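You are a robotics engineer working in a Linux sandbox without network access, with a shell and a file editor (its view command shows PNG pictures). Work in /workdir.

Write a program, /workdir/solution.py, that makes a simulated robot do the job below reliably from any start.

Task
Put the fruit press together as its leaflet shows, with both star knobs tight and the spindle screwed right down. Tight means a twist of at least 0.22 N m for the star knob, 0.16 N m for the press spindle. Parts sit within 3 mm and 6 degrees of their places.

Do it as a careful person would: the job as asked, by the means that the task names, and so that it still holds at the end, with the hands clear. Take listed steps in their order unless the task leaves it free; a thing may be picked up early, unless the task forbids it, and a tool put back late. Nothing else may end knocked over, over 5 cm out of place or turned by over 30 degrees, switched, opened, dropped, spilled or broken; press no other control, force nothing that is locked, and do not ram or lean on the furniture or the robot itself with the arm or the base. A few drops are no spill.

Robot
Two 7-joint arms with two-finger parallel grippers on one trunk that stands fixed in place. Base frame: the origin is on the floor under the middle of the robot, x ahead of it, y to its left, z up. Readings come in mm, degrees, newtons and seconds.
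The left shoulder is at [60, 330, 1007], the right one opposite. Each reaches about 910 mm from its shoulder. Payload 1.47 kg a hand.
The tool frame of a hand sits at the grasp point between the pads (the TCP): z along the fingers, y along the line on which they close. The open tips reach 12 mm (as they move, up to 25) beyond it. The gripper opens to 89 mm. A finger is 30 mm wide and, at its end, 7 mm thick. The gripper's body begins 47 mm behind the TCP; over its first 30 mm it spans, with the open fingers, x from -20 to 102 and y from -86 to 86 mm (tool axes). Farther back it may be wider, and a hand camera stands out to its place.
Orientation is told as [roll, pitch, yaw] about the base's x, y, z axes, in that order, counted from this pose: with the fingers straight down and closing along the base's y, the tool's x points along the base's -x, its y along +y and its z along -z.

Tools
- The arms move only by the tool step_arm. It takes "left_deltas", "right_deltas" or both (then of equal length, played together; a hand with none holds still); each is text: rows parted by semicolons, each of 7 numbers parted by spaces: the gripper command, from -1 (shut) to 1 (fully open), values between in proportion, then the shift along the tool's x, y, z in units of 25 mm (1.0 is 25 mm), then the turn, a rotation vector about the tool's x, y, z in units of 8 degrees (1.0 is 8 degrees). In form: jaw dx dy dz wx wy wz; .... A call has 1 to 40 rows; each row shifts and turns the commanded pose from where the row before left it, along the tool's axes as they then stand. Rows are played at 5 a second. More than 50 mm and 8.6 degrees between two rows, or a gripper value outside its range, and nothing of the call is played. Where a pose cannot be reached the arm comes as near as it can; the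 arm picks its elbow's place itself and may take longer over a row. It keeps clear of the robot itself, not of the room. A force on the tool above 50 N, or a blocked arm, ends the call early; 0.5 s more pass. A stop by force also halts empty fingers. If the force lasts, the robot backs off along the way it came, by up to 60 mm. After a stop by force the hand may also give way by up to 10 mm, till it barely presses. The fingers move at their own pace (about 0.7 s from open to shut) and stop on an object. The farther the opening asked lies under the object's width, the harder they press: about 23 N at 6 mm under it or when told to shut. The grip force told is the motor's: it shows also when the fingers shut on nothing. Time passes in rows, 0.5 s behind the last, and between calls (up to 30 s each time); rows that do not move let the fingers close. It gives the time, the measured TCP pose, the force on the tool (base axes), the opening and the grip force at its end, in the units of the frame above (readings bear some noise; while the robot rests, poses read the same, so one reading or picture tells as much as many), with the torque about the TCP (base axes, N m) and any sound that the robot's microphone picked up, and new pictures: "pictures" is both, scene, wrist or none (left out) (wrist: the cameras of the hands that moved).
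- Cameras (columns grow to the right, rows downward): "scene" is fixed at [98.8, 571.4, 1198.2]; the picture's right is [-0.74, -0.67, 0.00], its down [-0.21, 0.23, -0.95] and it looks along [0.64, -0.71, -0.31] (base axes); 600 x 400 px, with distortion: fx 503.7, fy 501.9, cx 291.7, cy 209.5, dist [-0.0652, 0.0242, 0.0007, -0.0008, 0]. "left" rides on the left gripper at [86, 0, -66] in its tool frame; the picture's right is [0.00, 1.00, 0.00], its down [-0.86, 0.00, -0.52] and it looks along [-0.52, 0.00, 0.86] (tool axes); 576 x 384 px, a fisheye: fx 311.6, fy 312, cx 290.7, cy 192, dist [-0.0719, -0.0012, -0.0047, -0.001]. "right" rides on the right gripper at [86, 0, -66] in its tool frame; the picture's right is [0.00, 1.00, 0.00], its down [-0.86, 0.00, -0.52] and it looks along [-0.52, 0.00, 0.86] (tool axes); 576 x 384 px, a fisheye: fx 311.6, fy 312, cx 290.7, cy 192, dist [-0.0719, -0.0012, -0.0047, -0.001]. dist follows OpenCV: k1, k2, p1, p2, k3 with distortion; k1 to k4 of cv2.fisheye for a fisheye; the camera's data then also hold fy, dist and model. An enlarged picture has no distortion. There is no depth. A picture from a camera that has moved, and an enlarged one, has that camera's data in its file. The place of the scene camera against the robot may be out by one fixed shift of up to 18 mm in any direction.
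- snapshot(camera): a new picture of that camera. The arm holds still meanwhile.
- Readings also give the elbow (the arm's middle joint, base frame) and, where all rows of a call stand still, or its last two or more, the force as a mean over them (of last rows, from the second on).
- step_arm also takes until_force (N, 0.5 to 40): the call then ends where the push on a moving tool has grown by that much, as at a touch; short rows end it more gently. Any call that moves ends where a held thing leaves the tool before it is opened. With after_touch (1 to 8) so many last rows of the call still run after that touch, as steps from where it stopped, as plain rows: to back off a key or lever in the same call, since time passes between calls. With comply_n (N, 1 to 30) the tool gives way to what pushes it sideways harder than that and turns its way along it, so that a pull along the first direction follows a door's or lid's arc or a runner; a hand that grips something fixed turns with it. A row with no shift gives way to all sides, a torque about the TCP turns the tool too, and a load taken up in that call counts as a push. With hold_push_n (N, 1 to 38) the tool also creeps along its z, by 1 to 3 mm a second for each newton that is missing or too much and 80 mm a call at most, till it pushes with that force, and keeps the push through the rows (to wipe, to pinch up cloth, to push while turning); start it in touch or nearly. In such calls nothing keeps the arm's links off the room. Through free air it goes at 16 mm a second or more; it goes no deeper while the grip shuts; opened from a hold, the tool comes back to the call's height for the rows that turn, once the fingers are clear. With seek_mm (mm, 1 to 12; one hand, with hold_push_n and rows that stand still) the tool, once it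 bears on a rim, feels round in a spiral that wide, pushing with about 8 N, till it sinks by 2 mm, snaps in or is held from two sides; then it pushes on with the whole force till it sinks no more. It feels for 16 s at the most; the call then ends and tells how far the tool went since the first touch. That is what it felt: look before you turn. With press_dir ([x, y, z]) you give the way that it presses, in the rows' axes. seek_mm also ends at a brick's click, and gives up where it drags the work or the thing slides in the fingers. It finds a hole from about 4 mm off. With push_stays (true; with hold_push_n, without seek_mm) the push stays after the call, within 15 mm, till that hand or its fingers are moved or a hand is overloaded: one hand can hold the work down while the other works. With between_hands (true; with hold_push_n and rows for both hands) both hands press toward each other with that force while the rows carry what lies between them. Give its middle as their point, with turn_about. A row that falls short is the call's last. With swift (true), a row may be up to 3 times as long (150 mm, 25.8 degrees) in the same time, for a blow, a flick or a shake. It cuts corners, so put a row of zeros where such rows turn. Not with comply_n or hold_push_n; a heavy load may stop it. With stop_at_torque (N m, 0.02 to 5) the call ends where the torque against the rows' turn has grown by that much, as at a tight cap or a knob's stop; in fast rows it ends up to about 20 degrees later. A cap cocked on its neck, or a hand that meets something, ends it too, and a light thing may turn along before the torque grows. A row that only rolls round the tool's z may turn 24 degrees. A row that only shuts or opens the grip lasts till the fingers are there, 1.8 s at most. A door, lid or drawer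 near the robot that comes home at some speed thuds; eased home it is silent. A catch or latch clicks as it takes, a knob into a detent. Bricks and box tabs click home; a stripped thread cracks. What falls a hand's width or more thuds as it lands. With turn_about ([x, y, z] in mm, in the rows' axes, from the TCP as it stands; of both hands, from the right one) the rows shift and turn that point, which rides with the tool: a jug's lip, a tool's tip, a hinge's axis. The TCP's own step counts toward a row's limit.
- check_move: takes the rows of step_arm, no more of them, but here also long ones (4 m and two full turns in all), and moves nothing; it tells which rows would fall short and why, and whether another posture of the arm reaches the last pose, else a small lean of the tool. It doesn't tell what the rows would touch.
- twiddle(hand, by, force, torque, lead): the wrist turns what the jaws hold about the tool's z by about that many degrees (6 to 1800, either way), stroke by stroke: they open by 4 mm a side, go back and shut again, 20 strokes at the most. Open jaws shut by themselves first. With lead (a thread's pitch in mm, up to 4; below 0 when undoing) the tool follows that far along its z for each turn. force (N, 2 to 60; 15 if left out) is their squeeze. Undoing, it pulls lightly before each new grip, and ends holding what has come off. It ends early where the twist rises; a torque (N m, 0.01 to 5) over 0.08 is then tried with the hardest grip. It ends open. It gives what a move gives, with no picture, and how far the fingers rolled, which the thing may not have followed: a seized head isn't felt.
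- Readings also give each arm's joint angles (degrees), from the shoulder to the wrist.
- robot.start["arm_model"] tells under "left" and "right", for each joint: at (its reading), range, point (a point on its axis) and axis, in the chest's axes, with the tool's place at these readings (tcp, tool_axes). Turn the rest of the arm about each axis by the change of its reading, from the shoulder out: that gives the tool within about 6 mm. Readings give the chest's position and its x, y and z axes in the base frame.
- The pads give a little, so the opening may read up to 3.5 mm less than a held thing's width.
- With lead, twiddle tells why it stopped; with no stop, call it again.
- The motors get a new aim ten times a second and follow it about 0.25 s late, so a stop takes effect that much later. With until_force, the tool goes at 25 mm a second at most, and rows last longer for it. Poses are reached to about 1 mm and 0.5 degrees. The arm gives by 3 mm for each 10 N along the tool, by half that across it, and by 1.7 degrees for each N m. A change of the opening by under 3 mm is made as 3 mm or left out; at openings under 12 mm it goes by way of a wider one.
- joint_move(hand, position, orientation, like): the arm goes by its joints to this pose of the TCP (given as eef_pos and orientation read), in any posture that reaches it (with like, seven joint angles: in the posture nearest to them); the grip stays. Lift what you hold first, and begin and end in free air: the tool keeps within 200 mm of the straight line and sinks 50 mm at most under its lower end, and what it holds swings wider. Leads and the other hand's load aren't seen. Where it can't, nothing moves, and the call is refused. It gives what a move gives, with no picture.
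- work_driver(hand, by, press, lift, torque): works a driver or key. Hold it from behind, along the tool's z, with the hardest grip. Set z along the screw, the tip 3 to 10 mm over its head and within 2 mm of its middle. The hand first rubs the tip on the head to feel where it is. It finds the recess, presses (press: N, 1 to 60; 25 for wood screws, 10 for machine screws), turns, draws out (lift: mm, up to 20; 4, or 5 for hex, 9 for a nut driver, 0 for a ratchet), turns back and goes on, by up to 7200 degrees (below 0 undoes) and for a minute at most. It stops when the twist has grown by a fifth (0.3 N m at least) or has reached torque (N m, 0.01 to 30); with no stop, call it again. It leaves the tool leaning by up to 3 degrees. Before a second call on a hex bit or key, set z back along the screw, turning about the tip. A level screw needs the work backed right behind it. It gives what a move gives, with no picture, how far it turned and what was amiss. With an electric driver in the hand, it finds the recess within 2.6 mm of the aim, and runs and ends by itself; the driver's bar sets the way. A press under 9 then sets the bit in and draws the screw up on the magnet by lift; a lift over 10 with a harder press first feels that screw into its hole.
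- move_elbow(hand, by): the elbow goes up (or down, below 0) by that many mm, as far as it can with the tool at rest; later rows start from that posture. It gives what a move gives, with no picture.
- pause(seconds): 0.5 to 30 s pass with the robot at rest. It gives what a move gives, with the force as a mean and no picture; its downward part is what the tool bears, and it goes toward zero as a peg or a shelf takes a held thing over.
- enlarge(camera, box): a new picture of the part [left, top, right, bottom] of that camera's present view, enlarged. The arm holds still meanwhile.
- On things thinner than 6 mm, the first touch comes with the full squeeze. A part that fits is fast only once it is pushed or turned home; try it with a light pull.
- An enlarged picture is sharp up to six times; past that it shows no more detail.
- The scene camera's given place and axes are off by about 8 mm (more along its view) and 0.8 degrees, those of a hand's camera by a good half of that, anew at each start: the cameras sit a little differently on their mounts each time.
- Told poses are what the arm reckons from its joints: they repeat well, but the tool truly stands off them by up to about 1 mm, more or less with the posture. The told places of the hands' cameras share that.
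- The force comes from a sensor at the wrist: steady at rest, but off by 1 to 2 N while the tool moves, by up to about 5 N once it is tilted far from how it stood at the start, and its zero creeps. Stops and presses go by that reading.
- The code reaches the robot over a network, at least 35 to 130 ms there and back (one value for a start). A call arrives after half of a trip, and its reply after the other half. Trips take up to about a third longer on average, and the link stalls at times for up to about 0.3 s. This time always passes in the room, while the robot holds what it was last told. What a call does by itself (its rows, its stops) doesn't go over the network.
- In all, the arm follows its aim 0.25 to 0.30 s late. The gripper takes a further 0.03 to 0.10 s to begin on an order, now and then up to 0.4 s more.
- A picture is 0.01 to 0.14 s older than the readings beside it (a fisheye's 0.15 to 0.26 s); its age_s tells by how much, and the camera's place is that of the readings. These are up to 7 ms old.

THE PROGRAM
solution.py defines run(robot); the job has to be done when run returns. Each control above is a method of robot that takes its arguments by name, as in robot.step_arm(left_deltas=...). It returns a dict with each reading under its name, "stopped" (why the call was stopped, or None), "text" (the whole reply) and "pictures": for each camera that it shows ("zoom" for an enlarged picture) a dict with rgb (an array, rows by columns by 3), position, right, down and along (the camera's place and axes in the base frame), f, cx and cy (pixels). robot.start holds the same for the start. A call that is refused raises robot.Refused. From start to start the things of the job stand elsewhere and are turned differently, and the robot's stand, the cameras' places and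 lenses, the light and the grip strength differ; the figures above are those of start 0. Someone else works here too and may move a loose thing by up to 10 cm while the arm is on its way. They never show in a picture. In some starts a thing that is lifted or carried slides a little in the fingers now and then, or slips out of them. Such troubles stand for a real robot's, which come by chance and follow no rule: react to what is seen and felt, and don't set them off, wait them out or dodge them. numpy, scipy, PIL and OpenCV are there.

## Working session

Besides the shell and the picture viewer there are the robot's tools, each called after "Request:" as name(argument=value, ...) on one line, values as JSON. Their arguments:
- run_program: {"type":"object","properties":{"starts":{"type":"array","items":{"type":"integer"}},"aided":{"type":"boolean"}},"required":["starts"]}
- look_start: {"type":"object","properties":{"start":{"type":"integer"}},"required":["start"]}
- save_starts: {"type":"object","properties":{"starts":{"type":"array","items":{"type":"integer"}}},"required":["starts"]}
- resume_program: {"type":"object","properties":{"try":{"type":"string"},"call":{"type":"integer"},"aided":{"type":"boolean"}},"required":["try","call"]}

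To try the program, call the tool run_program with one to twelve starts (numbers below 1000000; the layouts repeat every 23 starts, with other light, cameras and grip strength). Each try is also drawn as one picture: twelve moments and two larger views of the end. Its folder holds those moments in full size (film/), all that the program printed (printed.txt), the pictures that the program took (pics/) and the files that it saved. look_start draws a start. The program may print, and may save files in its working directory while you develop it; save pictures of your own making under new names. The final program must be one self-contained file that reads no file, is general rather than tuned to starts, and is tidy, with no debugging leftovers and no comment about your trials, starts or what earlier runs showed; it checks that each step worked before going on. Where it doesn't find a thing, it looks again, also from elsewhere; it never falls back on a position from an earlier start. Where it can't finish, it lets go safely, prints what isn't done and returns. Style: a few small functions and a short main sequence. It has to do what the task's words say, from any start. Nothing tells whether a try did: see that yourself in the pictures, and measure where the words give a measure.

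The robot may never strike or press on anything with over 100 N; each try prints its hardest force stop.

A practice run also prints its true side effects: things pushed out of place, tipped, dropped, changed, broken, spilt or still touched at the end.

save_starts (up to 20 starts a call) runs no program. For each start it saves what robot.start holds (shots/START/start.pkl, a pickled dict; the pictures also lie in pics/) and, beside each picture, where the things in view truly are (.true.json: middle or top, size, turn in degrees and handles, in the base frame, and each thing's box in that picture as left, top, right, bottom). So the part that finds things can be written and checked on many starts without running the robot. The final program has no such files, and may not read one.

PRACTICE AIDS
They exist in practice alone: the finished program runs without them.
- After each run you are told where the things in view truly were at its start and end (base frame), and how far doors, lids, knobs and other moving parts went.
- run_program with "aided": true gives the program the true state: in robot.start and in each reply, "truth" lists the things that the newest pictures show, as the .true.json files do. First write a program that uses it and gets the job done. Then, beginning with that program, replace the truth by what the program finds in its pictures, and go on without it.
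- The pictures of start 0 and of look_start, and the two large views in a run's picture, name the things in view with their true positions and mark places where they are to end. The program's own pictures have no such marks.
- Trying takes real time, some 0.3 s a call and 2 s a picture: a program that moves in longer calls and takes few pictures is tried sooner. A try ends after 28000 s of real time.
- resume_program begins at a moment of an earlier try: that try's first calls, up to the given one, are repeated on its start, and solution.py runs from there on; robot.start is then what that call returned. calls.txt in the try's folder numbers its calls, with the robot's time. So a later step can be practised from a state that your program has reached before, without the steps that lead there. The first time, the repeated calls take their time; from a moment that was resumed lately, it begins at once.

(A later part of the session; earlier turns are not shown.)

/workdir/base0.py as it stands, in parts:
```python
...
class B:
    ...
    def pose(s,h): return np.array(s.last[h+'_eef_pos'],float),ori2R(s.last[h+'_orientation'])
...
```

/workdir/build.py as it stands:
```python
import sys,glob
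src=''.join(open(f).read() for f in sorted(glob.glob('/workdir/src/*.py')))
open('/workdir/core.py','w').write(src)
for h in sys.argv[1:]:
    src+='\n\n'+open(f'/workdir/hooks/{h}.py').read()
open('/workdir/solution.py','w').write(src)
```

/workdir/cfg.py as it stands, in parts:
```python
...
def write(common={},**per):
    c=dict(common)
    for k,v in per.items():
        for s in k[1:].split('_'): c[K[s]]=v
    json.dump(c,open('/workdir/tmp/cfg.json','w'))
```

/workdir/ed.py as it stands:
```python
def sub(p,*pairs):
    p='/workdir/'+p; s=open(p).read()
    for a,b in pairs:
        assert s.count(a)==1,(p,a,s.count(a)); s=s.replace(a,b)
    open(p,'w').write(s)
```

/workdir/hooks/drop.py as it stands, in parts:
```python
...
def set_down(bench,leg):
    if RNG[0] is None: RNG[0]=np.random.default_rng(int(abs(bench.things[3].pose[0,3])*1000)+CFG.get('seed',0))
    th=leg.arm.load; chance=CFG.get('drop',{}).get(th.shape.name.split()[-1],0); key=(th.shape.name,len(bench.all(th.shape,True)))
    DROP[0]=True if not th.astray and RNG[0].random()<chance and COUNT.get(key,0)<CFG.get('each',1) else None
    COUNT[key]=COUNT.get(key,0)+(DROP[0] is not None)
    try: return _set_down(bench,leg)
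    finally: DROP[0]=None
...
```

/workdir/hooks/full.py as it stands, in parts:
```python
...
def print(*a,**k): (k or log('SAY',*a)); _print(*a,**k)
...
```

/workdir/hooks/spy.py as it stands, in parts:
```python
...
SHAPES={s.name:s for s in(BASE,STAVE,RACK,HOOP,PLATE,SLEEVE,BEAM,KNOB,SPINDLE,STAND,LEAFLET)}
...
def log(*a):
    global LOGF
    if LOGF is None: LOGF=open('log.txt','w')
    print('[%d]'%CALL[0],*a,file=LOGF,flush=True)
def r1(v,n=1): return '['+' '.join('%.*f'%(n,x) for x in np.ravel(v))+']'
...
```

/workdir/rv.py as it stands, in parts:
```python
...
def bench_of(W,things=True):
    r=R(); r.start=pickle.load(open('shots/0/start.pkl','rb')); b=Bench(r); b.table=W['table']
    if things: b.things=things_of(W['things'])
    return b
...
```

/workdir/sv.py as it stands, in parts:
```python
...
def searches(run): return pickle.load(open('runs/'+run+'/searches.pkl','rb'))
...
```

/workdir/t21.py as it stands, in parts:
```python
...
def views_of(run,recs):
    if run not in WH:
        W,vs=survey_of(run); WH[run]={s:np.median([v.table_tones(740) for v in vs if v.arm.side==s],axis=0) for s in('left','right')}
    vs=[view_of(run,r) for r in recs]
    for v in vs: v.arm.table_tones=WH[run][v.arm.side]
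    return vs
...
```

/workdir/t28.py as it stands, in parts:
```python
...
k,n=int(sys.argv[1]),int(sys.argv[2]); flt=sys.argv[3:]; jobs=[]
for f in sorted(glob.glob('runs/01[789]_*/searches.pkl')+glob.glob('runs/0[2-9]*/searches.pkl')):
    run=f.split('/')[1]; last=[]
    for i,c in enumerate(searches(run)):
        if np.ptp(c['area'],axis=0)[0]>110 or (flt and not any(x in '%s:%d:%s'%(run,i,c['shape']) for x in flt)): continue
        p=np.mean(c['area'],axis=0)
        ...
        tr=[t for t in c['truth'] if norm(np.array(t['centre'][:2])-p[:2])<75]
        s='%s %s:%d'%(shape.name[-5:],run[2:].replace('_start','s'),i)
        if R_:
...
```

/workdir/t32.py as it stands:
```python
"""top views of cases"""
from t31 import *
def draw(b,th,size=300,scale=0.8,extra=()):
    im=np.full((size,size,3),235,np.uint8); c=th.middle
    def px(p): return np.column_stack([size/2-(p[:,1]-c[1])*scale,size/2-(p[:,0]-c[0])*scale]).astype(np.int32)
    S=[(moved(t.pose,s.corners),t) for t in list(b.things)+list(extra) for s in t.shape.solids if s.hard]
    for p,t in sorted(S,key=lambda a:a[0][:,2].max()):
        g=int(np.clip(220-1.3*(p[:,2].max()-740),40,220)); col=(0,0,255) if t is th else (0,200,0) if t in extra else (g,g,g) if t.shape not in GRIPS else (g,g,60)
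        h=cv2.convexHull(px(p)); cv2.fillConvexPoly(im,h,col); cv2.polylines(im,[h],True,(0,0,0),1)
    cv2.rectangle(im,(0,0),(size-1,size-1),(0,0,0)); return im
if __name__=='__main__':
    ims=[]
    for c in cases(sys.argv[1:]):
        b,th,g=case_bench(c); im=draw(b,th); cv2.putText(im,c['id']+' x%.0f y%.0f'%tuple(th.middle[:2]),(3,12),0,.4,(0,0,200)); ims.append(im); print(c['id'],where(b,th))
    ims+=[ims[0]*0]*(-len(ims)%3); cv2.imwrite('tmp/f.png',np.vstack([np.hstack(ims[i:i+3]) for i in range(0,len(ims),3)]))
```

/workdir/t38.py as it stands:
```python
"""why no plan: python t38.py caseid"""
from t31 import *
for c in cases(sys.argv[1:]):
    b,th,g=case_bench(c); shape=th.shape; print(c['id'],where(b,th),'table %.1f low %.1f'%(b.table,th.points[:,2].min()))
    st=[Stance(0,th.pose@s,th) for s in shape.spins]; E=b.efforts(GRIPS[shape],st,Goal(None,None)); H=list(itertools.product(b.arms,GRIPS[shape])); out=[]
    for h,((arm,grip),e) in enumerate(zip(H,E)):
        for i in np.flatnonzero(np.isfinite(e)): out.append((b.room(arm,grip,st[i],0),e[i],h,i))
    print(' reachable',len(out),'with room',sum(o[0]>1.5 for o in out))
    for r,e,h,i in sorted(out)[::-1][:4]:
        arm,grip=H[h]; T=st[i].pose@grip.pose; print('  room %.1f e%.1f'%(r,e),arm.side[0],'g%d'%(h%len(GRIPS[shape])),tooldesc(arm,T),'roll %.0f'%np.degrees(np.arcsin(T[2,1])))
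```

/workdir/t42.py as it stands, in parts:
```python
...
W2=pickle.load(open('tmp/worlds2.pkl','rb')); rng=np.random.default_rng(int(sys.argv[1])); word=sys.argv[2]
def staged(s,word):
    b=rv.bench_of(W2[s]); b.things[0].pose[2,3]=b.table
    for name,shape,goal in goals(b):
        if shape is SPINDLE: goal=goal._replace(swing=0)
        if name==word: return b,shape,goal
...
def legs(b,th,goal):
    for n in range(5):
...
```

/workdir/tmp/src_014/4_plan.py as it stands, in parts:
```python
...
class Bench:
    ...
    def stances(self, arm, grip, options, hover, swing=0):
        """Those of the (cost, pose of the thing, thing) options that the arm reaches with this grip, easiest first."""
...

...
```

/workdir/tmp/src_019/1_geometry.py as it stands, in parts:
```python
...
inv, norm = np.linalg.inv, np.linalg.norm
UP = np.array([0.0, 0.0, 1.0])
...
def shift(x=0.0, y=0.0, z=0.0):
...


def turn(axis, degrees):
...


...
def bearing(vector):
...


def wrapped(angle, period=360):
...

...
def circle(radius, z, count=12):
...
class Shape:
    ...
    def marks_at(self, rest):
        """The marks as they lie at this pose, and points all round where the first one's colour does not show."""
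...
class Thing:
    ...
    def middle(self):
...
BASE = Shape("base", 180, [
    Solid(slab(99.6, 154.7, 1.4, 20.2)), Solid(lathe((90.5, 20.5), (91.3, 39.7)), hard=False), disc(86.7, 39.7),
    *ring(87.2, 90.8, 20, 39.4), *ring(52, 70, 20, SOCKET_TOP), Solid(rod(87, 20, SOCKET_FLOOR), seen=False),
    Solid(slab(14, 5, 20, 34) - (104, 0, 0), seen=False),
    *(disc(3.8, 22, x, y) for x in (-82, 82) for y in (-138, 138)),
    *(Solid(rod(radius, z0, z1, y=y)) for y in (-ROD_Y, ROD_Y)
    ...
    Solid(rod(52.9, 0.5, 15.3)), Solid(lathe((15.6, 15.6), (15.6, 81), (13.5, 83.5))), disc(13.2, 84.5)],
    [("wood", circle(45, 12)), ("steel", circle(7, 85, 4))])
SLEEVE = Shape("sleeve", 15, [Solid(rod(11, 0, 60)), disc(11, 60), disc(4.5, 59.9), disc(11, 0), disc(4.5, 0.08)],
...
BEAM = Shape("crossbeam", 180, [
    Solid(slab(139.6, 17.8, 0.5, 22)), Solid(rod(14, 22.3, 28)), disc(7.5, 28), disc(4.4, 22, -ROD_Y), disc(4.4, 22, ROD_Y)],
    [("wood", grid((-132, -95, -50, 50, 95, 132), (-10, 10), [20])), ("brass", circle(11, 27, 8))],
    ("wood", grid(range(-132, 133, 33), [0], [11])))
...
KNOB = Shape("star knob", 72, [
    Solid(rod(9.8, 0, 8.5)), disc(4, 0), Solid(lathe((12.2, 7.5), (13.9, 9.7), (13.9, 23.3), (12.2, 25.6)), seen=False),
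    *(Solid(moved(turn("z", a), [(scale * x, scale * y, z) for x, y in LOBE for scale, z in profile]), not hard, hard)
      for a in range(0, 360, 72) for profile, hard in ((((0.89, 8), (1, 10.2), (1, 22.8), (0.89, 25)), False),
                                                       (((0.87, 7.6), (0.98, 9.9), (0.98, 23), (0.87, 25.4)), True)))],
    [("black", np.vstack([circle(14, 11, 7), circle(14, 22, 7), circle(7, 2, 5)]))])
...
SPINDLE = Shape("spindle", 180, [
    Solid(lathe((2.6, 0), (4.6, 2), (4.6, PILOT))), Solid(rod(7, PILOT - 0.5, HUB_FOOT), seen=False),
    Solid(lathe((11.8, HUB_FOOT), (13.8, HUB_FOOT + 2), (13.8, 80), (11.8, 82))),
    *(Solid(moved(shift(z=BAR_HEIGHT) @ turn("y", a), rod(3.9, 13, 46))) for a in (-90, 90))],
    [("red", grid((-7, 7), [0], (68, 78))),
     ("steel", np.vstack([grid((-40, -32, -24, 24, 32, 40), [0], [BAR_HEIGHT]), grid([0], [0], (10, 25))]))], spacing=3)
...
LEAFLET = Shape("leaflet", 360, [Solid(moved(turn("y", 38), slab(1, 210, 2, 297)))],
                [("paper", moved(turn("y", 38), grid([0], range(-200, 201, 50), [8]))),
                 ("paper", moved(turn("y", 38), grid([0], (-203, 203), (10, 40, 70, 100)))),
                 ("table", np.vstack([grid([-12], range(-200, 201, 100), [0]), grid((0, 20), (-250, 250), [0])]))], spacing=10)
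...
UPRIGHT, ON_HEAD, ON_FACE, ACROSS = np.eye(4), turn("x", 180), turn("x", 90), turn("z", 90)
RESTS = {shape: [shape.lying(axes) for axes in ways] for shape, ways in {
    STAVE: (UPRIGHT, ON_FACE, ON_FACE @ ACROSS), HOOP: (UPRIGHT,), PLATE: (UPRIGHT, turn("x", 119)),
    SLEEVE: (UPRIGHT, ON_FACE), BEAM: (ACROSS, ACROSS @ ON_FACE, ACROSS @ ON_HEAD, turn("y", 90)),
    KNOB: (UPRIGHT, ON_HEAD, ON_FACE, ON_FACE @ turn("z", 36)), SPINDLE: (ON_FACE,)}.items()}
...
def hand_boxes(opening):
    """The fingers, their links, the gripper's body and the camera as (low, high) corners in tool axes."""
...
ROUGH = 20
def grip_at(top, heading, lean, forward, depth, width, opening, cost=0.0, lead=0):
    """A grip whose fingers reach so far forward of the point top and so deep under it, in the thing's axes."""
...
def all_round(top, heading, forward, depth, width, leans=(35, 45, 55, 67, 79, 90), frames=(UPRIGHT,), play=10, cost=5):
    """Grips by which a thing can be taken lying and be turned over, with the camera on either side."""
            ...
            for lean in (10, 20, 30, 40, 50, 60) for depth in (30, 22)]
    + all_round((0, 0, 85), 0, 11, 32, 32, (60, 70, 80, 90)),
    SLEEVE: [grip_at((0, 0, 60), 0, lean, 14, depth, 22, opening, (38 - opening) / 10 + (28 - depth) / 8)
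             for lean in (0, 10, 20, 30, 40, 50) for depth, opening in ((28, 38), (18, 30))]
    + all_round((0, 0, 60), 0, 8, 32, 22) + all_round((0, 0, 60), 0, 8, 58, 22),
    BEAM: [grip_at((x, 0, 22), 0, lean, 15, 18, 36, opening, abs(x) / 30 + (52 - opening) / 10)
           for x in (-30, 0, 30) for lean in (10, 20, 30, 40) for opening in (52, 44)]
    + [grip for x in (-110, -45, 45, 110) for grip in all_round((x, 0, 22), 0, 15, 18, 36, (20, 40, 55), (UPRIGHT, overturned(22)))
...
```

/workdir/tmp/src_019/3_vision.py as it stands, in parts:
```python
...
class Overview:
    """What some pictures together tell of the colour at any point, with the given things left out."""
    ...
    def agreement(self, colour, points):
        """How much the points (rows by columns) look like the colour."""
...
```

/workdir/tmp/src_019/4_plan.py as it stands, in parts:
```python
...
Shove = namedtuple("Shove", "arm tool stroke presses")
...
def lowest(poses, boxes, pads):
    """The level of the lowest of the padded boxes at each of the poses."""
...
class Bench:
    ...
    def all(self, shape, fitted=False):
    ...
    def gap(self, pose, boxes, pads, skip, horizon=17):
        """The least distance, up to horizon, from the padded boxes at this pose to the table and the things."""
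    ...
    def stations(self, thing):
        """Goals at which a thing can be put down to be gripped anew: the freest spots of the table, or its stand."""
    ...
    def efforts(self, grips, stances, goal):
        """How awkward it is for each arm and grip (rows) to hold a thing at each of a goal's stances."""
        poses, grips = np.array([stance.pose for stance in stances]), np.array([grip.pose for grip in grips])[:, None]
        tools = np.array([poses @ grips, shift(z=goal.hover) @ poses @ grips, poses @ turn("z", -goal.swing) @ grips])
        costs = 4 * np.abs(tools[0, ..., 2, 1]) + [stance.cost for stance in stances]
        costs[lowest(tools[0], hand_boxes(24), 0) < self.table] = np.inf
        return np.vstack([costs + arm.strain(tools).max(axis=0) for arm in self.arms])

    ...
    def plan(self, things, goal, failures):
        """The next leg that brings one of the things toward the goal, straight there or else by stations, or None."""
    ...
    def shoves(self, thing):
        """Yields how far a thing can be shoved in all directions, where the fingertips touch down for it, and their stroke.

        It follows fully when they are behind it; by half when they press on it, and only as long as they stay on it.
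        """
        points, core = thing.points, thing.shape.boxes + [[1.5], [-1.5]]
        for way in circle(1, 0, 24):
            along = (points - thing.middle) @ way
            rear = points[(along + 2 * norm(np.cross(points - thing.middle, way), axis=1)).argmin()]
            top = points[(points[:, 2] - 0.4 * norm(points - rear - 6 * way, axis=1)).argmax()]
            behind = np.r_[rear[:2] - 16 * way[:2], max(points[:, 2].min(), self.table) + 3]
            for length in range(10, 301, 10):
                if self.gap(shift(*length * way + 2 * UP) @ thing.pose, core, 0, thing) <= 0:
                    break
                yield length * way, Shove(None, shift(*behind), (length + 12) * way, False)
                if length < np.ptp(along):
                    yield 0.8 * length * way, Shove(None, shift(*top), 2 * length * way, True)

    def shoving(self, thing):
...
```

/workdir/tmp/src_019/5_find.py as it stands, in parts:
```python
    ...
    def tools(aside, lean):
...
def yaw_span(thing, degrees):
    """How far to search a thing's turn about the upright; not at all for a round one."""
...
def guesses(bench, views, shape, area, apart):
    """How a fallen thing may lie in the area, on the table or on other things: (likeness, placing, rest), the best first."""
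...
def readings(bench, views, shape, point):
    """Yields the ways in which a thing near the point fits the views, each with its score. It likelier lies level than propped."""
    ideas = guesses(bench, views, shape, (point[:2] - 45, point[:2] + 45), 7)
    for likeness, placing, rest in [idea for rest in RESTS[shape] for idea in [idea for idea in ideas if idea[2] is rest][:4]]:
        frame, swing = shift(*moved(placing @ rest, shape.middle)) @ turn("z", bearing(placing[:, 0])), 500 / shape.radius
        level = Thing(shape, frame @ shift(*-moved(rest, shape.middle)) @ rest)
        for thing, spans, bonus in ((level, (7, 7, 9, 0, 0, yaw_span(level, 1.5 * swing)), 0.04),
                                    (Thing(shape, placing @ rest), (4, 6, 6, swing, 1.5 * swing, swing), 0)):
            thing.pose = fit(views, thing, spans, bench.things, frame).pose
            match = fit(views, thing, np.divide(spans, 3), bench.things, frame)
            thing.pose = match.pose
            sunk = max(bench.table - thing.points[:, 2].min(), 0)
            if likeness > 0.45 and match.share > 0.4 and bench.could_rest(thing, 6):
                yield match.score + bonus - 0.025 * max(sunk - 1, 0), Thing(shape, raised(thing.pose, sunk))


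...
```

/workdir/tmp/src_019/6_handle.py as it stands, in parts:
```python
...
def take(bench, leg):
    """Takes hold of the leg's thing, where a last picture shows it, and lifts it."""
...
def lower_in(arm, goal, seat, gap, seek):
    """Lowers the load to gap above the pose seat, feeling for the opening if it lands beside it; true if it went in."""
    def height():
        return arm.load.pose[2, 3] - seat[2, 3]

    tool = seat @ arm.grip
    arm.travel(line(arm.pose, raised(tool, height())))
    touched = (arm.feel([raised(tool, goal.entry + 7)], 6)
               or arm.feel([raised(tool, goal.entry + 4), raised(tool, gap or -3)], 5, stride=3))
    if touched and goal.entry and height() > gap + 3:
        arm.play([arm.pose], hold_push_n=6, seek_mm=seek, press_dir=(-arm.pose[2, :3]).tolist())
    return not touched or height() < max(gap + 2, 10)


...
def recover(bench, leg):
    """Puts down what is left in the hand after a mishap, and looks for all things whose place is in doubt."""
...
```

```bash
cd /workdir && export OMP_NUM_THREADS=1 OPENBLAS_NUM_THREADS=1; cat > /tmp/e1.py <<'E'
from ed import sub
sub('src/1_geometry.py',
('''    [("wood", circle(45, 12)), ("steel", circle(7, 85, 4))])''',
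 '''    [("wood", circle(45, 12)), ("steel", circle(7, 85, 4))],
    ("wood", np.vstack([circle(48, 3, 8), circle(48, 13, 8), *(circle(11, z, 3) for z in (45, 60, 75))])))'''),
('''    BEAM: [grip_at((x, 0, 22), 0, lean, 15, 18, 36, opening, abs(x) / 30 + (52 - opening) / 10)
           for x in (-30, 0, 30) for lean in (10, 20, 30, 40) for opening in (52, 44)]''',
 '''    BEAM: [grip_at((x, 0, 22), 0, lean, 15, depth, 36, opening, abs(x) / 30 + (52 - opening) / 5)
           for x in (-55, -30, 0, 30, 55) for lean in (10, 20, 30, 40) for depth, opening in ((18, 52), (18, 46), (11, 42))]'''))
sub('src/5_find.py',
('''    ideas = guesses(bench, views, shape, (point[:2] - 45, point[:2] + 45), 7)''',
 '''    reach = max(45, 0.7 * shape.radius)
    ideas = guesses(bench, views, shape, (point[:2] - reach, point[:2] + reach), 7)'''))
E
cp /tmp/e1.py tmp/e1.py; PYTHONPATH=. python tmp/e1.py; python build.py spy full drop
cat > t43.py <<'E'
"""examine replay, best per up-class: python t43.py part nparts filter…"""
from sv import *
k,n=int(sys.argv[1]),int(sys.argv[2]); flt=sys.argv[3:]; jobs=[]
for f in sorted(glob.glob('runs/01[789]_*/searches.pkl')+glob.glob('runs/0[2-9]*/searches.pkl')):
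    run=f.split('/')[1]; last=[]
    for i,c in enumerate(searches(run)):
        if np.ptp(c['area'],axis=0)[0]>210 or len(c['views'])>4 or not any(x in '%s:%d:%s'%(run,i,c['shape']) for x in flt): continue
        p=np.mean(c['area'],axis=0)
        if sum(s==c['shape'] and norm(p-q)<12 for s,q in last)>=1: continue
        last.append((c['shape'],p)); jobs.append((run,i,c))
for run,i,c in jobs[k::n]:
    shape=SHAPES[c['shape']]; b=bench_of(c); close=views_of('runs/'+run,c['views']); t0=time.time(); p=np.r_[np.mean(c['area'],axis=0),760]
    tr=[t for t in c['truth'] if norm(np.array(t['centre'][:2])-p[:2])<110]
    if not tr and shape not in(KNOB,SPINDLE) and '-all' not in flt: continue
    R_=sorted(readings(b,close,shape,p),key=lambda r:-r[0]); s='%s %s:%d'%(shape.name[-5:],run[2:].replace('_start','s'),i); seen=set()
    ov=Overview(close,[])
    for sc,th in R_:
        u=int(np.round(th.pose[2,2]*1.2))
        if u in seen: continue
        seen.add(u); marks=shape.marks_at(th.pose); L=np.prod([ov.agreement(col,pts[None].astype(float)).mean() for col,pts in marks[:-1]])**(1/(len(marks)-1))
        s+=' | u%d S%.2f L%.2f'%(u,sc,L)
        if tr: t=min(tr,key=lambda t:norm(th.middle-t['centre'])); s+=' e%.0f'%norm(th.middle-t['centre'])
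    print(s,'TRUE',tr and '%d off%.0f'%(tr[-1]['tilt'],norm(np.array(tr[-1]['centre'][:2])-p[:2])),'%.0fs'%(time.time()-t0),flush=True)
E
(timeout 570 python t43.py 0 2 crossbeam plate knob > tmp/a0.txt 2>&1 &  timeout 570 python t43.py 1 2 crossbeam plate knob > tmp/a1.txt 2>&1; wait); cat tmp/a0.txt tmp/a1.txt | sort | cut -c1-150
```

```text
 knob 7s11:25 | u0 S0.78 L0.58 | u1 S0.45 L0.53 | u-1 S0.36 L0.52 TRUE [] 22s
 knob 7s11:28 | u-1 S0.29 L0.20 | u0 S0.28 L0.20 | u1 S0.28 L0.22 TRUE [] 19s
 knob 7s9:24 | u0 S0.79 L0.55 | u1 S0.43 L0.55 | u-1 S0.38 L0.55 TRUE [] 23s
 knob 7s9:26 | u0 S0.33 L0.32 | u1 S0.26 L0.32 | u-1 S0.24 L0.30 TRUE [] 18s
 knob 7s9:27 | u1 S0.30 L0.24 | u0 S0.28 L0.29 | u-1 S0.25 L0.26 TRUE [] 21s
 knob 7s9:28 TRUE [] 17s
 knob 8s11:26 | u0 S0.77 L0.55 | u1 S0.44 L0.52 | u-1 S0.43 L0.50 TRUE [] 21s
 knob 8s11:28 | u0 S0.82 L0.55 | u1 S0.48 L0.53 | u-1 S0.44 L0.53 TRUE [] 20s
 knob 8s11:30 | u0 S0.78 L0.47 | u1 S0.43 L0.47 | u-1 S0.43 L0.47 TRUE [] 22s
 knob 8s11:32 | u0 S0.82 L0.46 | u1 S0.43 L0.44 | u-1 S0.39 L0.48 TRUE [] 18s
 knob 8s11:34 | u0 S0.30 L0.20 | u1 S0.17 L0.20 TRUE [] 16s
 knob 8s11:35 | u0 S0.20 L0.20 TRUE [] 15s
 knob 8s11:36 | u0 S0.78 L0.25 | u1 S0.44 L0.26 | u-1 S0.37 L0.26 TRUE [] 18s
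 knob 8s11:37 | u1 S0.34 L0.31 | u-1 S0.34 L0.31 | u0 S0.30 L0.33 TRUE [] 18s
 knob 8s11:39 TRUE [] 13s
 knob 8s11:40 TRUE [] 13s
 knob 8s11:41 | u0 S0.35 L0.32 | u1 S0.32 L0.30 | u-1 S0.30 L0.28 TRUE [] 16s
 knob 8s11:42 TRUE [] 14s
 knob 8s11:45 | u0 S0.34 L0.31 | u1 S0.28 L0.30 | u-1 S0.27 L0.26 TRUE [] 13s
 knob 8s11:48 | u0 S0.78 L0.49 | u1 S0.43 L0.41 | u-1 S0.36 L0.46 TRUE [] 17s
 knob 8s12:28 | u0 S0.36 L0.27 | u-1 S0.35 L0.26 | u1 S0.33 L0.22 TRUE [] 15s
 knob 8s12:29 | u-1 S0.34 L0.38 | u0 S0.34 L0.39 | u1 S0.30 L0.34 TRUE [] 17s
 knob 8s12:30 | u1 S0.33 L0.28 | u0 S0.28 L0.32 | u-1 S0.26 L0.33 TRUE [] 17s
 knob 8s12:32 TRUE [] 13s
 knob 8s12:33 | u0 S0.26 L0.21 | u1 S0.21 L0.27 TRUE [] 15s
 knob 8s12:34 | u0 S0.40 L0.32 | u-1 S0.32 L0.36 | u1 S0.28 L0.33 TRUE [] 14s
 knob 8s12:35 | u0 S0.31 L0.33 | u1 S0.28 L0.32 | u-1 S0.26 L0.35 TRUE [] 16s
 knob 8s13:19 | u0 S0.24 L0.24 TRUE [] 15s
 knob 8s13:20 | u0 S0.29 L0.27 TRUE [] 16s
 knob 8s13:21 | u1 S0.33 L0.35 | u-1 S0.32 L0.40 | u0 S0.31 L0.42 TRUE [] 17s
 knob 8s13:22 | u0 S0.33 L0.35 | u-1 S0.30 L0.33 TRUE [] 16s
 knob 8s13:24 | u0 S0.39 L0.20 | u1 S0.33 L0.17 | u-1 S0.31 L0.21 TRUE [] 14s
 knob 8s13:25 | u0 S0.30 L0.23 | u-1 S0.20 L0.28 TRUE [] 13s
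 knob 8s13:27 | u0 S0.31 L0.31 | u1 S0.28 L0.30 | u-1 S0.24 L0.31 TRUE [] 15s
 knob 8s5:10 | u0 S0.37 L0.44 | u1 S0.34 L0.45 | u-1 S0.31 L0.47 TRUE [] 16s
 knob 8s5:12 | u-1 S0.67 L0.56 | u0 S0.38 L0.55 | u1 S0.28 L0.55 TRUE [] 21s
 knob 8s5:14 | u-1 S0.22 L0.45 TRUE [] 17s
 knob 8s5:5 | u1 S0.77 L0.52 | u-1 S0.39 L0.52 | u0 S0.37 L0.54 TRUE [] 19s
 knob 8s5:7 | u-1 S0.67 L0.53 | u1 S0.55 L0.53 | u0 S0.24 L0.57 TRUE [] 21s
 knob 8s5:8 TRUE [] 19s
 knob 8s5:9 | u0 S0.20 L0.44 TRUE [] 18s
 knob 9s0:14 | u0 S0.76 L0.64 | u1 S0.45 L0.56 | u-1 S0.40 L0.54 TRUE [] 22s
 knob 9s0:16 | u0 S0.76 L0.52 | u1 S0.45 L0.45 | u-1 S0.37 L0.48 TRUE [] 19s
 knob 9s0:20 TRUE [] 16s
 knob 9s0:21 | u0 S0.21 L0.44 | u1 S0.20 L0.46 TRUE [] 17s
 knob 9s0:22 | u0 S0.28 L0.40 | u1 S0.28 L0.41 TRUE [] 17s
 knob 9s0:24 | u0 S0.54 L0.57 | u1 S0.40 L0.46 | u-1 S0.36 L0.53 TRUE [] 20s
 knob 9s0:26 | u0 S0.80 L0.61 | u1 S0.41 L0.55 | u-1 S0.36 L0.58 TRUE [] 22s
plate 7s0:1 | u1 S0.84 L0.73 e1 | u-1 S0.25 L0.48 e12 TRUE 0 off1 11s
plate 7s9:17 | u1 S0.94 L0.77 e1 | u-1 S0.33 L0.54 e15 | u0 S0.18 L0.69 e39 TRUE 0 off4 12s
plate 8s11:1 | u1 S0.94 L0.73 e1 | u-1 S0.29 L0.50 e15 TRUE 0 off3 9s
plate 8s12:1 | u1 S0.88 L0.66 e1 | u-1 S0.35 L0.41 e14 TRUE 0 off2 10s
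plate 8s13:1 | u1 S0.94 L0.77 e3 | u-1 S0.30 L0.51 e13 TRUE 0 off4 9s
plate 8s13:3 | u1 S0.93 L0.80 e1 | u-1 S0.27 L0.49 e15 TRUE 0 off2 9s
plate 9s1:15 | u-1 S0.94 L0.66 e1 | u1 S0.17 L0.32 e80 TRUE 119 off63 10s
sbeam 7s11:23 | u-1 S1.01 L0.70 e1 | u1 S0.83 L0.36 e6 | u0 S0.30 L0.22 e145 TRUE 180 off10 26s
sbeam 7s9:22 | u-1 S1.04 L0.77 e1 | u1 S0.72 L0.33 e19 | u0 S0.46 L0.72 e8 TRUE 180 off9 25s
sbeam 8s11:24 | u0 S0.86 L0.73 e14 | u-1 S0.64 L0.76 e13 | u1 S0.48 L0.77 e20 TRUE 90 off12 25s
sbeam 8s12:26 | u1 S1.00 L0.67 e1 | u-1 S0.88 L0.71 e1 | u0 S0.41 L0.21 e23 TRUE 0 off18 23s
sbeam 8s13:17 | u1 S0.93 L0.76 e1 | u-1 S0.69 L0.73 e7 | u0 S0.21 L0.25 e143 TRUE 0 off1 21s
sbeam 8s15:1 | u1 S0.97 L0.79 e1 | u-1 S0.90 L0.68 e1 | u0 S0.51 L0.62 e17 TRUE 0 off17 23s
sbeam 9s0:3 | u1 S0.93 L0.79 e0 | u-1 S0.80 L0.73 e1 | u0 S0.38 L0.47 e12 TRUE 0 off9 21s
sbeam 9s0:5 | u1 S0.95 L0.77 e1 | u0 S0.38 L0.32 e16 | u-1 S0.36 L0.39 e21 TRUE 0 off86 20s
sbeam 9s0:6 | u1 S0.95 L0.74 e0 | u-1 S0.84 L0.73 e1 | u0 S0.32 L0.17 e138 TRUE 0 off56 20s
```

```bash
cd /workdir && export OMP_NUM_THREADS=1 OPENBLAS_NUM_THREADS=1; sed -i "s/if np.ptp(c\['area'\],axis=0)\[0\]>210 or len(c\['views'\])>4 or not any(x in/if np.ptp(c['area'],axis=0)[0]>210 or len(c['views'])>4 or not any(re.search(x,/; s/'%s:%d:%s'%(run,i,c\['shape'\]) for x in flt)/'%s:%d:%s'%(run,i,c['shape'])) for x in flt)/; s/^from sv import \*/from sv import *; import re/" t43.py; F='019_start[1-9].*(beam|plate) 018_start11:24:'; (timeout 570 python t43.py 0 2 $F > tmp/a0.txt 2>&1 &  timeout 570 python t43.py 1 2 $F > tmp/a1.txt 2>&1; wait); cat tmp/a0.txt tmp/a1.txt | sort | cut -c1-150
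```

```text
plate 9s1:14 | u-1 S0.92 L0.69 e1 | u1 S0.20 L0.23 e90 TRUE 119 off43 9s
plate 9s1:15 | u-1 S0.94 L0.66 e1 | u1 S0.17 L0.32 e80 TRUE 119 off63 11s
plate 9s1:28 | u-1 S0.92 L0.68 e1 TRUE 119 off65 8s
plate 9s4:9 | u1 S0.90 L0.80 e3 | u-1 S0.27 L0.54 e18 TRUE 0 off1 10s
plate 9s8:11 | u-1 S0.86 L0.66 e2 | u1 S0.17 L0.38 e76 TRUE 119 off5 8s
plate 9s9:7 | u1 S0.86 L0.71 e1 | u-1 S0.37 L0.75 e68 | u0 S0.35 L0.68 e124 TRUE 0 off2 13s
sbeam 8s11:24 | u0 S0.86 L0.73 e14 | u-1 S0.64 L0.76 e13 | u1 S0.48 L0.77 e20 TRUE 90 off12 25s
sbeam 9s3:9 | u1 S0.98 L0.75 e1 | u-1 S0.93 L0.68 e2 | u0 S0.40 L0.59 e12 TRUE 0 off15 24s
sbeam 9s4:11 | u0 S0.95 L0.60 e1 | u1 S0.44 L0.40 e8 TRUE 90 off3 22s
sbeam 9s4:13 | u-1 S1.00 L0.69 e9 | u1 S1.00 L0.81 e3 | u0 S0.35 L0.56 e104 TRUE 0 off20 22s
sbeam 9s9:15 | u1 S0.97 L0.76 e1 | u-1 S0.89 L0.69 e9 | u0 S0.36 L0.48 e27 TRUE 0 off100 23s
sbeam 9s9:17 | u1 S0.92 L0.79 e1 | u-1 S0.84 L0.75 e1 | u0 S0.28 L0.22 e156 TRUE 0 off17 25s
```

```bash
cd /workdir && export OMP_NUM_THREADS=1 OPENBLAS_NUM_THREADS=1; cat > tmp/e2.py <<'E'
from ed import sub
sub('src/5_find.py',
('''    """Yields the ways in which a thing near the point fits the views, each with its score. It likelier lies level than propped."""
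    reach = max(45, 0.7 * shape.radius)''',
 '''    """Yields the ways in which a thing near the point fits the views, each with its score. Level and upright are the likeliest."""
    reach, along = max(45, 0.7 * shape.radius), max(6.5, shape.radius / 7)'''),
('''((level, (7, 7, 9, 0, 0, yaw_span(level, 1.5 * swing)), 0.04),
                                    (Thing(shape, placing @ rest), (4, 6, 6, swing, 1.5 * swing, swing), 0)):''',
 '''((level, (7, along, 9, 0, 0, yaw_span(level, 1.5 * swing)), 0.04),
                                    (Thing(shape, placing @ rest), (4, along, 6, swing, 1.5 * swing, swing), 0)):'''),
('''yield match.score + bonus - 0.025 * max(sunk - 1, 0), Thing''','''yield match.score + bonus + 0.02 * rest[2, 2] - 0.025 * max(sunk - 1, 0), Thing'''))
sub('src/4_plan.py',
('''        """How awkward it is for each arm and grip (rows) to hold a thing at each of a goal's stances."""''',
 '''        """How awkward it is for each arm and grip (rows) to hold a thing at each of a goal's stances.

        A thing is never put down with one finger under it.
        """'''),
('''        costs = 4 * np.abs(tools[0, ..., 2, 1]) + [stance.cost for stance in stances]
        costs[lowest(tools[0], hand_boxes(24), 0) < self.table] = np.inf''',
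 '''        rolls = np.abs(tools[0, ..., 2, 1])
        costs = 4 * rolls + [stance.cost for stance in stances]
        costs[(lowest(tools[0], hand_boxes(24), 0) < self.table) | (rolls > 0.5) & (goal.pose is not None)] = np.inf'''),
('''        It follows fully when they are behind it; by half when they press on it, and only as long as they stay on it.
        """
        points, core = thing.points, thing.shape.boxes + [[1.5], [-1.5]]
        for way in circle(1, 0, 24):
            along = (points - thing.middle) @ way
            rear = points[(along + 2 * norm(np.cross(points - thing.middle, way), axis=1)).argmin()]
            top = points[(points[:, 2] - 0.4 * norm(points - rear - 6 * way, axis=1)).argmax()]
            behind = np.r_[rear[:2] - 16 * way[:2], max(points[:, 2].min(), self.table) + 3]
            for length in range(10, 301, 10):
                if self.gap(shift(*length * way + 2 * UP) @ thing.pose, core, 0, thing) <= 0:
                    break
                yield length * way, Shove(None, shift(*behind), (length + 12) * way, False)
                if length < np.ptp(along):
                    yield 0.8 * length * way, Shove(None, shift(*top), 2 * length * way, True)
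''','''        It follows fully when they are behind it; at least by half when they press on it, as long as they stay on it.
        No stroke takes it near the table's front edge.
        """
        level = max(max(thing.points[:, 2].min(), self.table) + 3, thing.points[:, 2].max() - 20)
        points, core = thing.points[thing.points[:, 2] > level - 3], thing.shape.boxes + [[1.5], [-1.5]]
        for way in circle(1, 0, 24):
            along, spare = (points - thing.middle) @ way, max(thing.middle[0] - 540, 0) / max(-way[0], 1e-3)
            rear = points[(along + 2 * norm(np.cross(points - thing.middle, way)[:, 2:], axis=1)).argmin()]
            top = points[(points[:, 2] - 0.4 * norm(points - rear - 6 * way, axis=1)).argmax()]
            for length in range(10, 301, 10):
                if way[0] < -0.01 and length > spare or self.gap(shift(*length * way + 2 * UP) @ thing.pose, core, 0, thing) <= 0:
                    break
                yield length * way, Shove(None, shift(*rear[:2] - 16 * way[:2], level), (length + 12) * way, False)
                if length < np.ptp(along) and (way[0] > -0.01 or 2 * length < spare):
                    yield 0.8 * length * way, Shove(None, shift(*top), 2 * length * way, True)
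'''))
sub('src/6_handle.py',
('''height() < max(gap + 2, 10)''','''height() < max(gap + 2, 10, goal.entry - 12)'''))
E
PYTHONPATH=. python tmp/e2.py; python build.py spy full drop; python t43.py 0 1 018_start11:24: 019_start4:13:; python t33.py 019.0:454 019.1:608 019.4:620 019.0:392 017.11:521 017.9:418 018.11:406 016.8:2
```

```text
sbeam 8s11:24 | u0 S0.93 L0.73 e7 | u-1 S0.62 L0.76 e13 | u1 S0.48 L0.76 e17 TRUE 90 off12 23s
sbeam 9s4:13 | u1 S1.02 L0.81 e3 | u-1 S0.97 L0.69 e9 | u0 S0.35 L0.62 e102 TRUE 0 off20 18s
016.8:2 sbeam  press(2,8|7s) press(2,8|7s) STUCK 23s
017.11:521 sbeam  PLAN 1s
017.9:418 sbeam  PLAN 0s
018.11:406 sbeam  clear stave(540,70) STUCK 2s
019.0:392 sbeam  PLAN 1s
019.0:454 sbeam  PLAN 1s
019.1:608 plate  push(-80,0|1s) clear leeve(540,270) push(-43,25|0s) push(-20,-35|0s) 2s
019.4:620 sbeam  PLAN 1s
```

```bash
cd /workdir && export OMP_NUM_THREADS=1 OPENBLAS_NUM_THREADS=1; python t32.py 016.8:2 018.11:406 017.11:521; python t38.py 016.8:2 018.11:406; cat > t44.py <<'E'
"""tipped plate in the open: plan by position and yaw"""
from t42 import *
b,shape,goal=staged(list(W2)[0],'plate'); th=b.all(shape)[0]; b.things=[t for t in b.things if t is th or t.fitted or t.shape in(BASE,LEAFLET)]
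print(b.things[0].pose[:2,3])
for x,y in ((560,330),(640,330),(720,330),(780,330),(860,330),(640,150),(740,150)):
    s=''
    for a in range(0,360,30):
        th.pose=shift(x,y,b.table)@turn('z',a)@RESTS[shape][1]; h=bearing(th.pose[:,2]); b.active=None; s+=' %d:%s'%(round(h),legs(b,th,goal))
    print(x,y,s,flush=True)
E
timeout 500 python t44.py 0 plate
```

```text
016.8:2 sbeam (937 -5 14) up[0. 0. 1.] h127 n0
017.11:521 sbeam (566 6 13) up[0. 0. 1.] h172 n0
018.11:406 sbeam (696 5 67) up[0. 1. 0.] h-180 n0
016.8:2 sbeam (937 -5 14) up[0. 0. 1.] h127 n0 table 739.2 low 739.4
 reachable 0 with room 0
018.11:406 sbeam (696 5 67) up[0. 1. 0.] h-180 n0 table 739.7 low 788.8
 reachable 126 with room 0
  room -0.5 e1.4 r g129 (699 3 825) lean40 h90 rel63 CAMLOW roll -0
  room -0.5 e0.7 r g128 (699 3 825) lean40 h90 rel63 camup roll 0
  room -1.8 e1.3 r g111 (700 -62 825) lean40 h90 rel67 CAMLOW roll -0
  room -2.0 e1.2 r g76 (700 -219 823) lean55 h90 rel80 camup roll 0
[ 724.62 -100.22]
560 330  -90:2 -60:2 -30:2 0:2 30:2 60:2 90:2 120:2 150:2 180:X -150:2 -120:2
640 330  -90:2 -60:2 -30:X 0:X 30:X 60:2 90:2 120:2 150:2 180:X -150:2 -120:2
720 330  -90:2 -60:X -30:X 0:X 30:X 60:X 90:2 120:2 150:2 180:X -150:2 -120:2
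780 330  -90:X -60:X -30:X 0:X 30:X 60:X 90:X 120:2 150:2 180:X -150:2 -120:2
860 330  -90:X -60:X -30:X 0:X 30:X 60:X 90:X 120:X 150:2 180:3 -150:2 -120:X
640 150  -90:2 -60:X -30:X 0:X 30:X 60:2 90:2 120:2 150:2 180:2 -150:2 -120:2
740 150  -90:X -60:X -30:X 0:X 30:X 60:X 90:2 120:2 150:2 180:2 -150:2 -120:X
```

View /workdir/tmp/f.png

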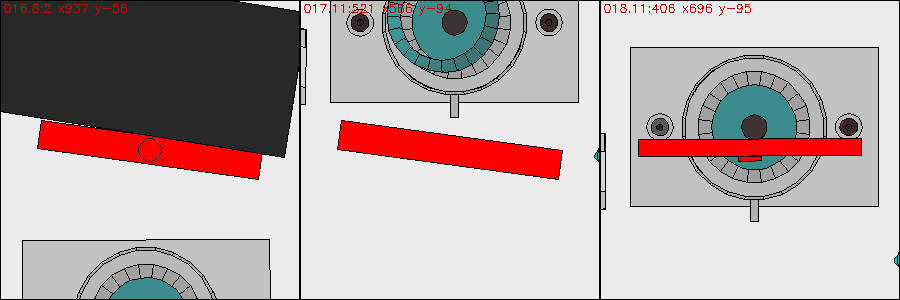

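```bash
cd /workdir && export OMP_NUM_THREADS=1 OPENBLAS_NUM_THREADS=1; cat > tmp/e3.py <<'E'
from ed import sub
sub('src/1_geometry.py',
('''    + all_round((0, 0, 85), 0, 11, 32, 32, (60, 70, 80, 90)),''',
 '''    + all_round((0, 0, 85), 0, 11, 32, 32, (60, 70, 80, 90))
    + all_round((0, 0, 53), 0, 15, 18, 15, (0,), (shift(z=7.9) @ ON_FACE,), 16, ROUGH),'''))
E
PYTHONPATH=. python tmp/e3.py; python build.py spy full drop; timeout 560 python t44.py 0 plate
```

```text
[ 724.62 -100.22]
560 330  -90:2 -60:2 -30:2 0:2 30:2 60:2 90:2 120:2 150:2 180:3 -150:2 -120:2
640 330  -90:2 -60:2 -30:3 0:3 30:3 60:2 90:2 120:2 150:2 180:3 -150:2 -120:2
720 330  -90:2 -60:3 -30:3 0:X 30:3 60:3 90:2 120:2 150:2 180:3 -150:2 -120:2
780 330  -90:3 -60:3 -30:3 0:X 30:3 60:3 90:3 120:2 150:2 180:3 -150:2 -120:2
860 330  -90:3 -60:3 -30:X 0:X 30:X 60:3 90:3 120:3 150:2 180:3 -150:2 -120:3
640 150  -90:2 -60:3 -30:3 0:3 30:3 60:2 90:2 120:2 150:2 180:2 -150:2 -120:2
740 150  -90:3 -60:3 -30:X 0:3 30:3 60:3 90:2 120:2 150:2 180:2 -150:2 -120:3
```

```bash
cd /workdir && export OMP_NUM_THREADS=1 OPENBLAS_NUM_THREADS=1; cat >> hooks/drop.py <<'E'
_put_in3=put_in
def put_in(bench,shape,goal):
    sc=CFG.get('toss',{}).pop(shape.name.split()[-1],None)
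    if sc:
        rest,yaw=RESTS[shape][sc[0]],sc[1]; th=bench.all(shape)[0]
        goals=sorted([g for g in bench.stations(th) if norm(g.pose[2,:3]-rest[2,:3])<.01],key=lambda g:abs(wrapped(bearing(g.pose[:,2])-yaw))+abs(g.pose[1,3]-th.pose[1,3])/20)
        g=next((g for g in goals[:25] if bench.plan([th],g,[])),None); log('TOSS',shape.name,g and r1(g.pose[:3,3]))
        try:
            for n in range(4 if g else 0):
                leg=bench.plan([th],g,[]); take(bench,leg); set_down(bench,leg)
                if leg.goal is g: th.in_doubt=True; CFG['fresh']=1; log('TOSSED'); break
        except Trouble as e:
            log('TOSS FAILED',e)
            if leg.arm.load: recover(bench,leg)
    return _put_in3(bench,shape,goal)
E
cat cfg.py; cat smoke.py | head -60 | cut -c1-200; python - <<'E'
from cfg import write
ALL=['staves','hoop','pressing plate','sleeves','crossbeam','star knobs','spindle']
def only(*k): return [s for s in ALL if s not in k]
write({}, s1=dict(toss={'plate':[1,0]},skip=only('pressing plate'),limit=1500),
 s2=dict(toss={'plate':[1,20]},dragfirst=1,skip=only('pressing plate'),limit=1500),
 s3=dict(toss={'plate':[1,-30]},skip=only('pressing plate'),limit=1500),
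 s4=dict(toss={'crossbeam':[1,180]},skip=only('sleeves','crossbeam'),limit=1500),
 s5=dict(toss={'crossbeam':[2,0]},skip=only('sleeves','crossbeam'),limit=1500),
 s15_17=dict(drop={'spindle':1},each=2,late=30,loose=1,skip=only('sleeves','crossbeam','spindle'),limit=1500),
 s7_12=dict(drop={'spindle':1,'crossbeam':1},late=30,loose=1,skip=only('sleeves','crossbeam','spindle'),limit=1500))
E
python build.py spy full drop; timeout 500 python smoke.py 3 0.03 | tail -3
```

```text
import json
K=json.load(open('/workdir/tmp/keys.json'))
def write(common={},**per):
    c=dict(common)
    for k,v in per.items():
        for s in k[1:].split('_'): c[K[s]]=v
    json.dump(c,open('/workdir/tmp/cfg.json','w'))
"""control-flow test of solution.py on a kinematic fake robot: python smoke.py START [slip chance]"""
import sys,os,pickle,runpy,numpy as np,json,glob,re
s=int(sys.argv[1]); slip=float(sys.argv[2]) if len(sys.argv)>2 else 0
os.makedirs('/workdir/tmp/smoke',exist_ok=True); os.chdir('/workdir/tmp/smoke')
ns={'__name__':'sol'}; exec(compile(open('/workdir/solution.py').read(),'solution.py','exec'),ns); N=type('N',(),ns)
W=pickle.load(open('/workdir/tmp/worlds.pkl','rb'))[s]; rng=np.random.default_rng(0)
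SH=dict(base=N.BASE,rack=N.RACK,leaflet=N.LEAFLET,hoop=N.HOOP,plate=N.PLATE,beam=N.BEAM,sleeve=N.SLEEVE,knob=N.KNOB,spindle=N.SPINDLE,stand=N.STAND,stave=N.STAVE)
world=[N.Thing(SH[k.rstrip('0123456789')],p) for k,p in W.items()]
start=pickle.load(open(f'/workdir/shots/{s}/start.pkl','rb')); start['truth']=json.load(open(f'/workdir/shots/{s}/pics/000_scene.true.json'))['things']
B=[]; init=N.Bench.__init__
def binit(b,r): init(b,r); B.append(b)
N.Bench.__init__=binit
class Robot:
    class Refused(Exception): pass
    def __init__(r):
        r.start=start; r.s={k:v for k,v in start.items() if k not in('pictures',)}; r.n=0; r.T={}; r.tw=0; r.turn=0
        for side in('left','right'): r.setp(side,r.s[side+'_eef_pos'],r.s[side+'_orientation'])
    def setp(r,side,p,o):
        T=N.shift(*p); T[:3,:3]=N.Rotation.from_euler('xyz',o,degrees=True).as_matrix(); r.T[side]=T@N.DOWNWARD
    def reply(r,stopped=None,dt=.5):
        r.n+=1; r.s['time']+=dt; r.s['left_joint angles']=r.s['right_joint angles']=[0,0,0,110,0,60,0]
        for side,T in r.T.items():
            r.s[side+'_eef_pos']=T[:3,3].tolist(); r.s[side+'_orientation']=N.Rotation.from_matrix((T@np.linalg.inv(N.DOWNWARD))[:3,:3]).as_euler('xyz',degrees=True).tolist()
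        return dict(r.s,stopped=stopped,text='')
    def joint_move(r,hand,position,orientation,like=None): r.setp(hand,position,orientation); return r.reply()
    def pause(r,seconds):
        r.tw+=.07
        for side in r.T: r.s[side+'_wrist_torque']=[0,0,r.tw]
        return r.reply()
    def enlarge(r,camera,box):
        assert all(isinstance(v,int) for v in box)
        return dict(pictures=dict(zoom=dict(rgb=rng.integers(100,140,(96,96,3),dtype=np.uint8),f=100.,cx=48.,cy=48.)),truth=[dict(name=t.shape.name,centre=t.middle.tolist(),tilt=float(N.angle_between(
    def step_arm(r,**k):
        side=[x for x in k if x.endswith('deltas')][0][:-7]; rows=np.array([[float(v) for v in row.split()] for row in k[side+'_deltas'].split(';')]); arm=[a for a in B[-1].arms if a.side==side][0]
        assert len(rows)<=40 and np.abs(rows[:,0]).max()<=1; m=3 if k.get('swift') else 1
        for row in rows:
            assert np.linalg.norm(row[1:4])*25<=50*m and np.linalg.norm(row[4:])*8<=8.6*m,row
            r.T[side]=r.T[side]@N.nudge(row[1:]*(25,25,25,8,8,8))
        want=(rows[-1,0]+1)*44.45; w=r.s[side+'_width']; stopped=None
        if want>.1: r.s[side+'_width']=want
        elif len(rows)==1 and not rows[0,1:].any() and w>0 and not arm.load: r.s[side+'_width']=GRIP[0].width
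        elif len(rows)>1 and not arm.load and 'stop_at_torque' not in k: r.s[side+'_width']=0
        if arm.load and len(rows)>6 and len(k)==1 and rng.random()<slip: r.s[side+'_width']=0; stopped='the held thing left the tool'
        r.s[side+'_wrist_force']=[0,0,-5 if len(rows)==1 and len(k)==1 and 1<np.linalg.norm(rows[0,1:4])*25<2.1 else 0]
        if 'stop_at_torque' in k or ('until_force' in k and len(rows)>30 and w==0):
            r.turn+=1; stopped='torque' if r.turn%16==0 else None
        return r.reply(stopped,.5+.2*len(rows))
GRIP=[None]; take=ns['take']
def tk(bench,leg): GRIP[0]=leg.grip; return take(bench,leg)
ns['take']=tk
def fit(views,thing,spans,others=(),frame=None): return N.Match(thing.pose,.9 if thing.pose[2,3]<945 or frame is not None else .1,1,np.eye(6))
ns['_fit' if '_fit' in ns else 'fit']=fit
def examine(bench,shape,point):
    for _ in range(999):
        t=N.Thing(shape,N.shift(rng.uniform(520,750),rng.uniform(-500,400),740)@N.turn('z',rng.uniform(0,360))@N.RESTS[shape][min(1,len(N.RESTS[shape])-1)])
        if bench.gap(N.raised(t.pose,20),shape.boxes,0,None,40)>19: world.append(t); return .9,t
ns['_examine' if '_examine' in ns else 'examine']=examine
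N.Overview.candidates=lambda s,marks,area,levels,slope,apart:[(.8,N.shift(600,0,740))]
N.View.compare=lambda *a:None
N.Bench.could_rest=lambda *a:True
Trying again, as the pressing plate slipped out of the fingers
smoke end: calls 92 robot time 179
```

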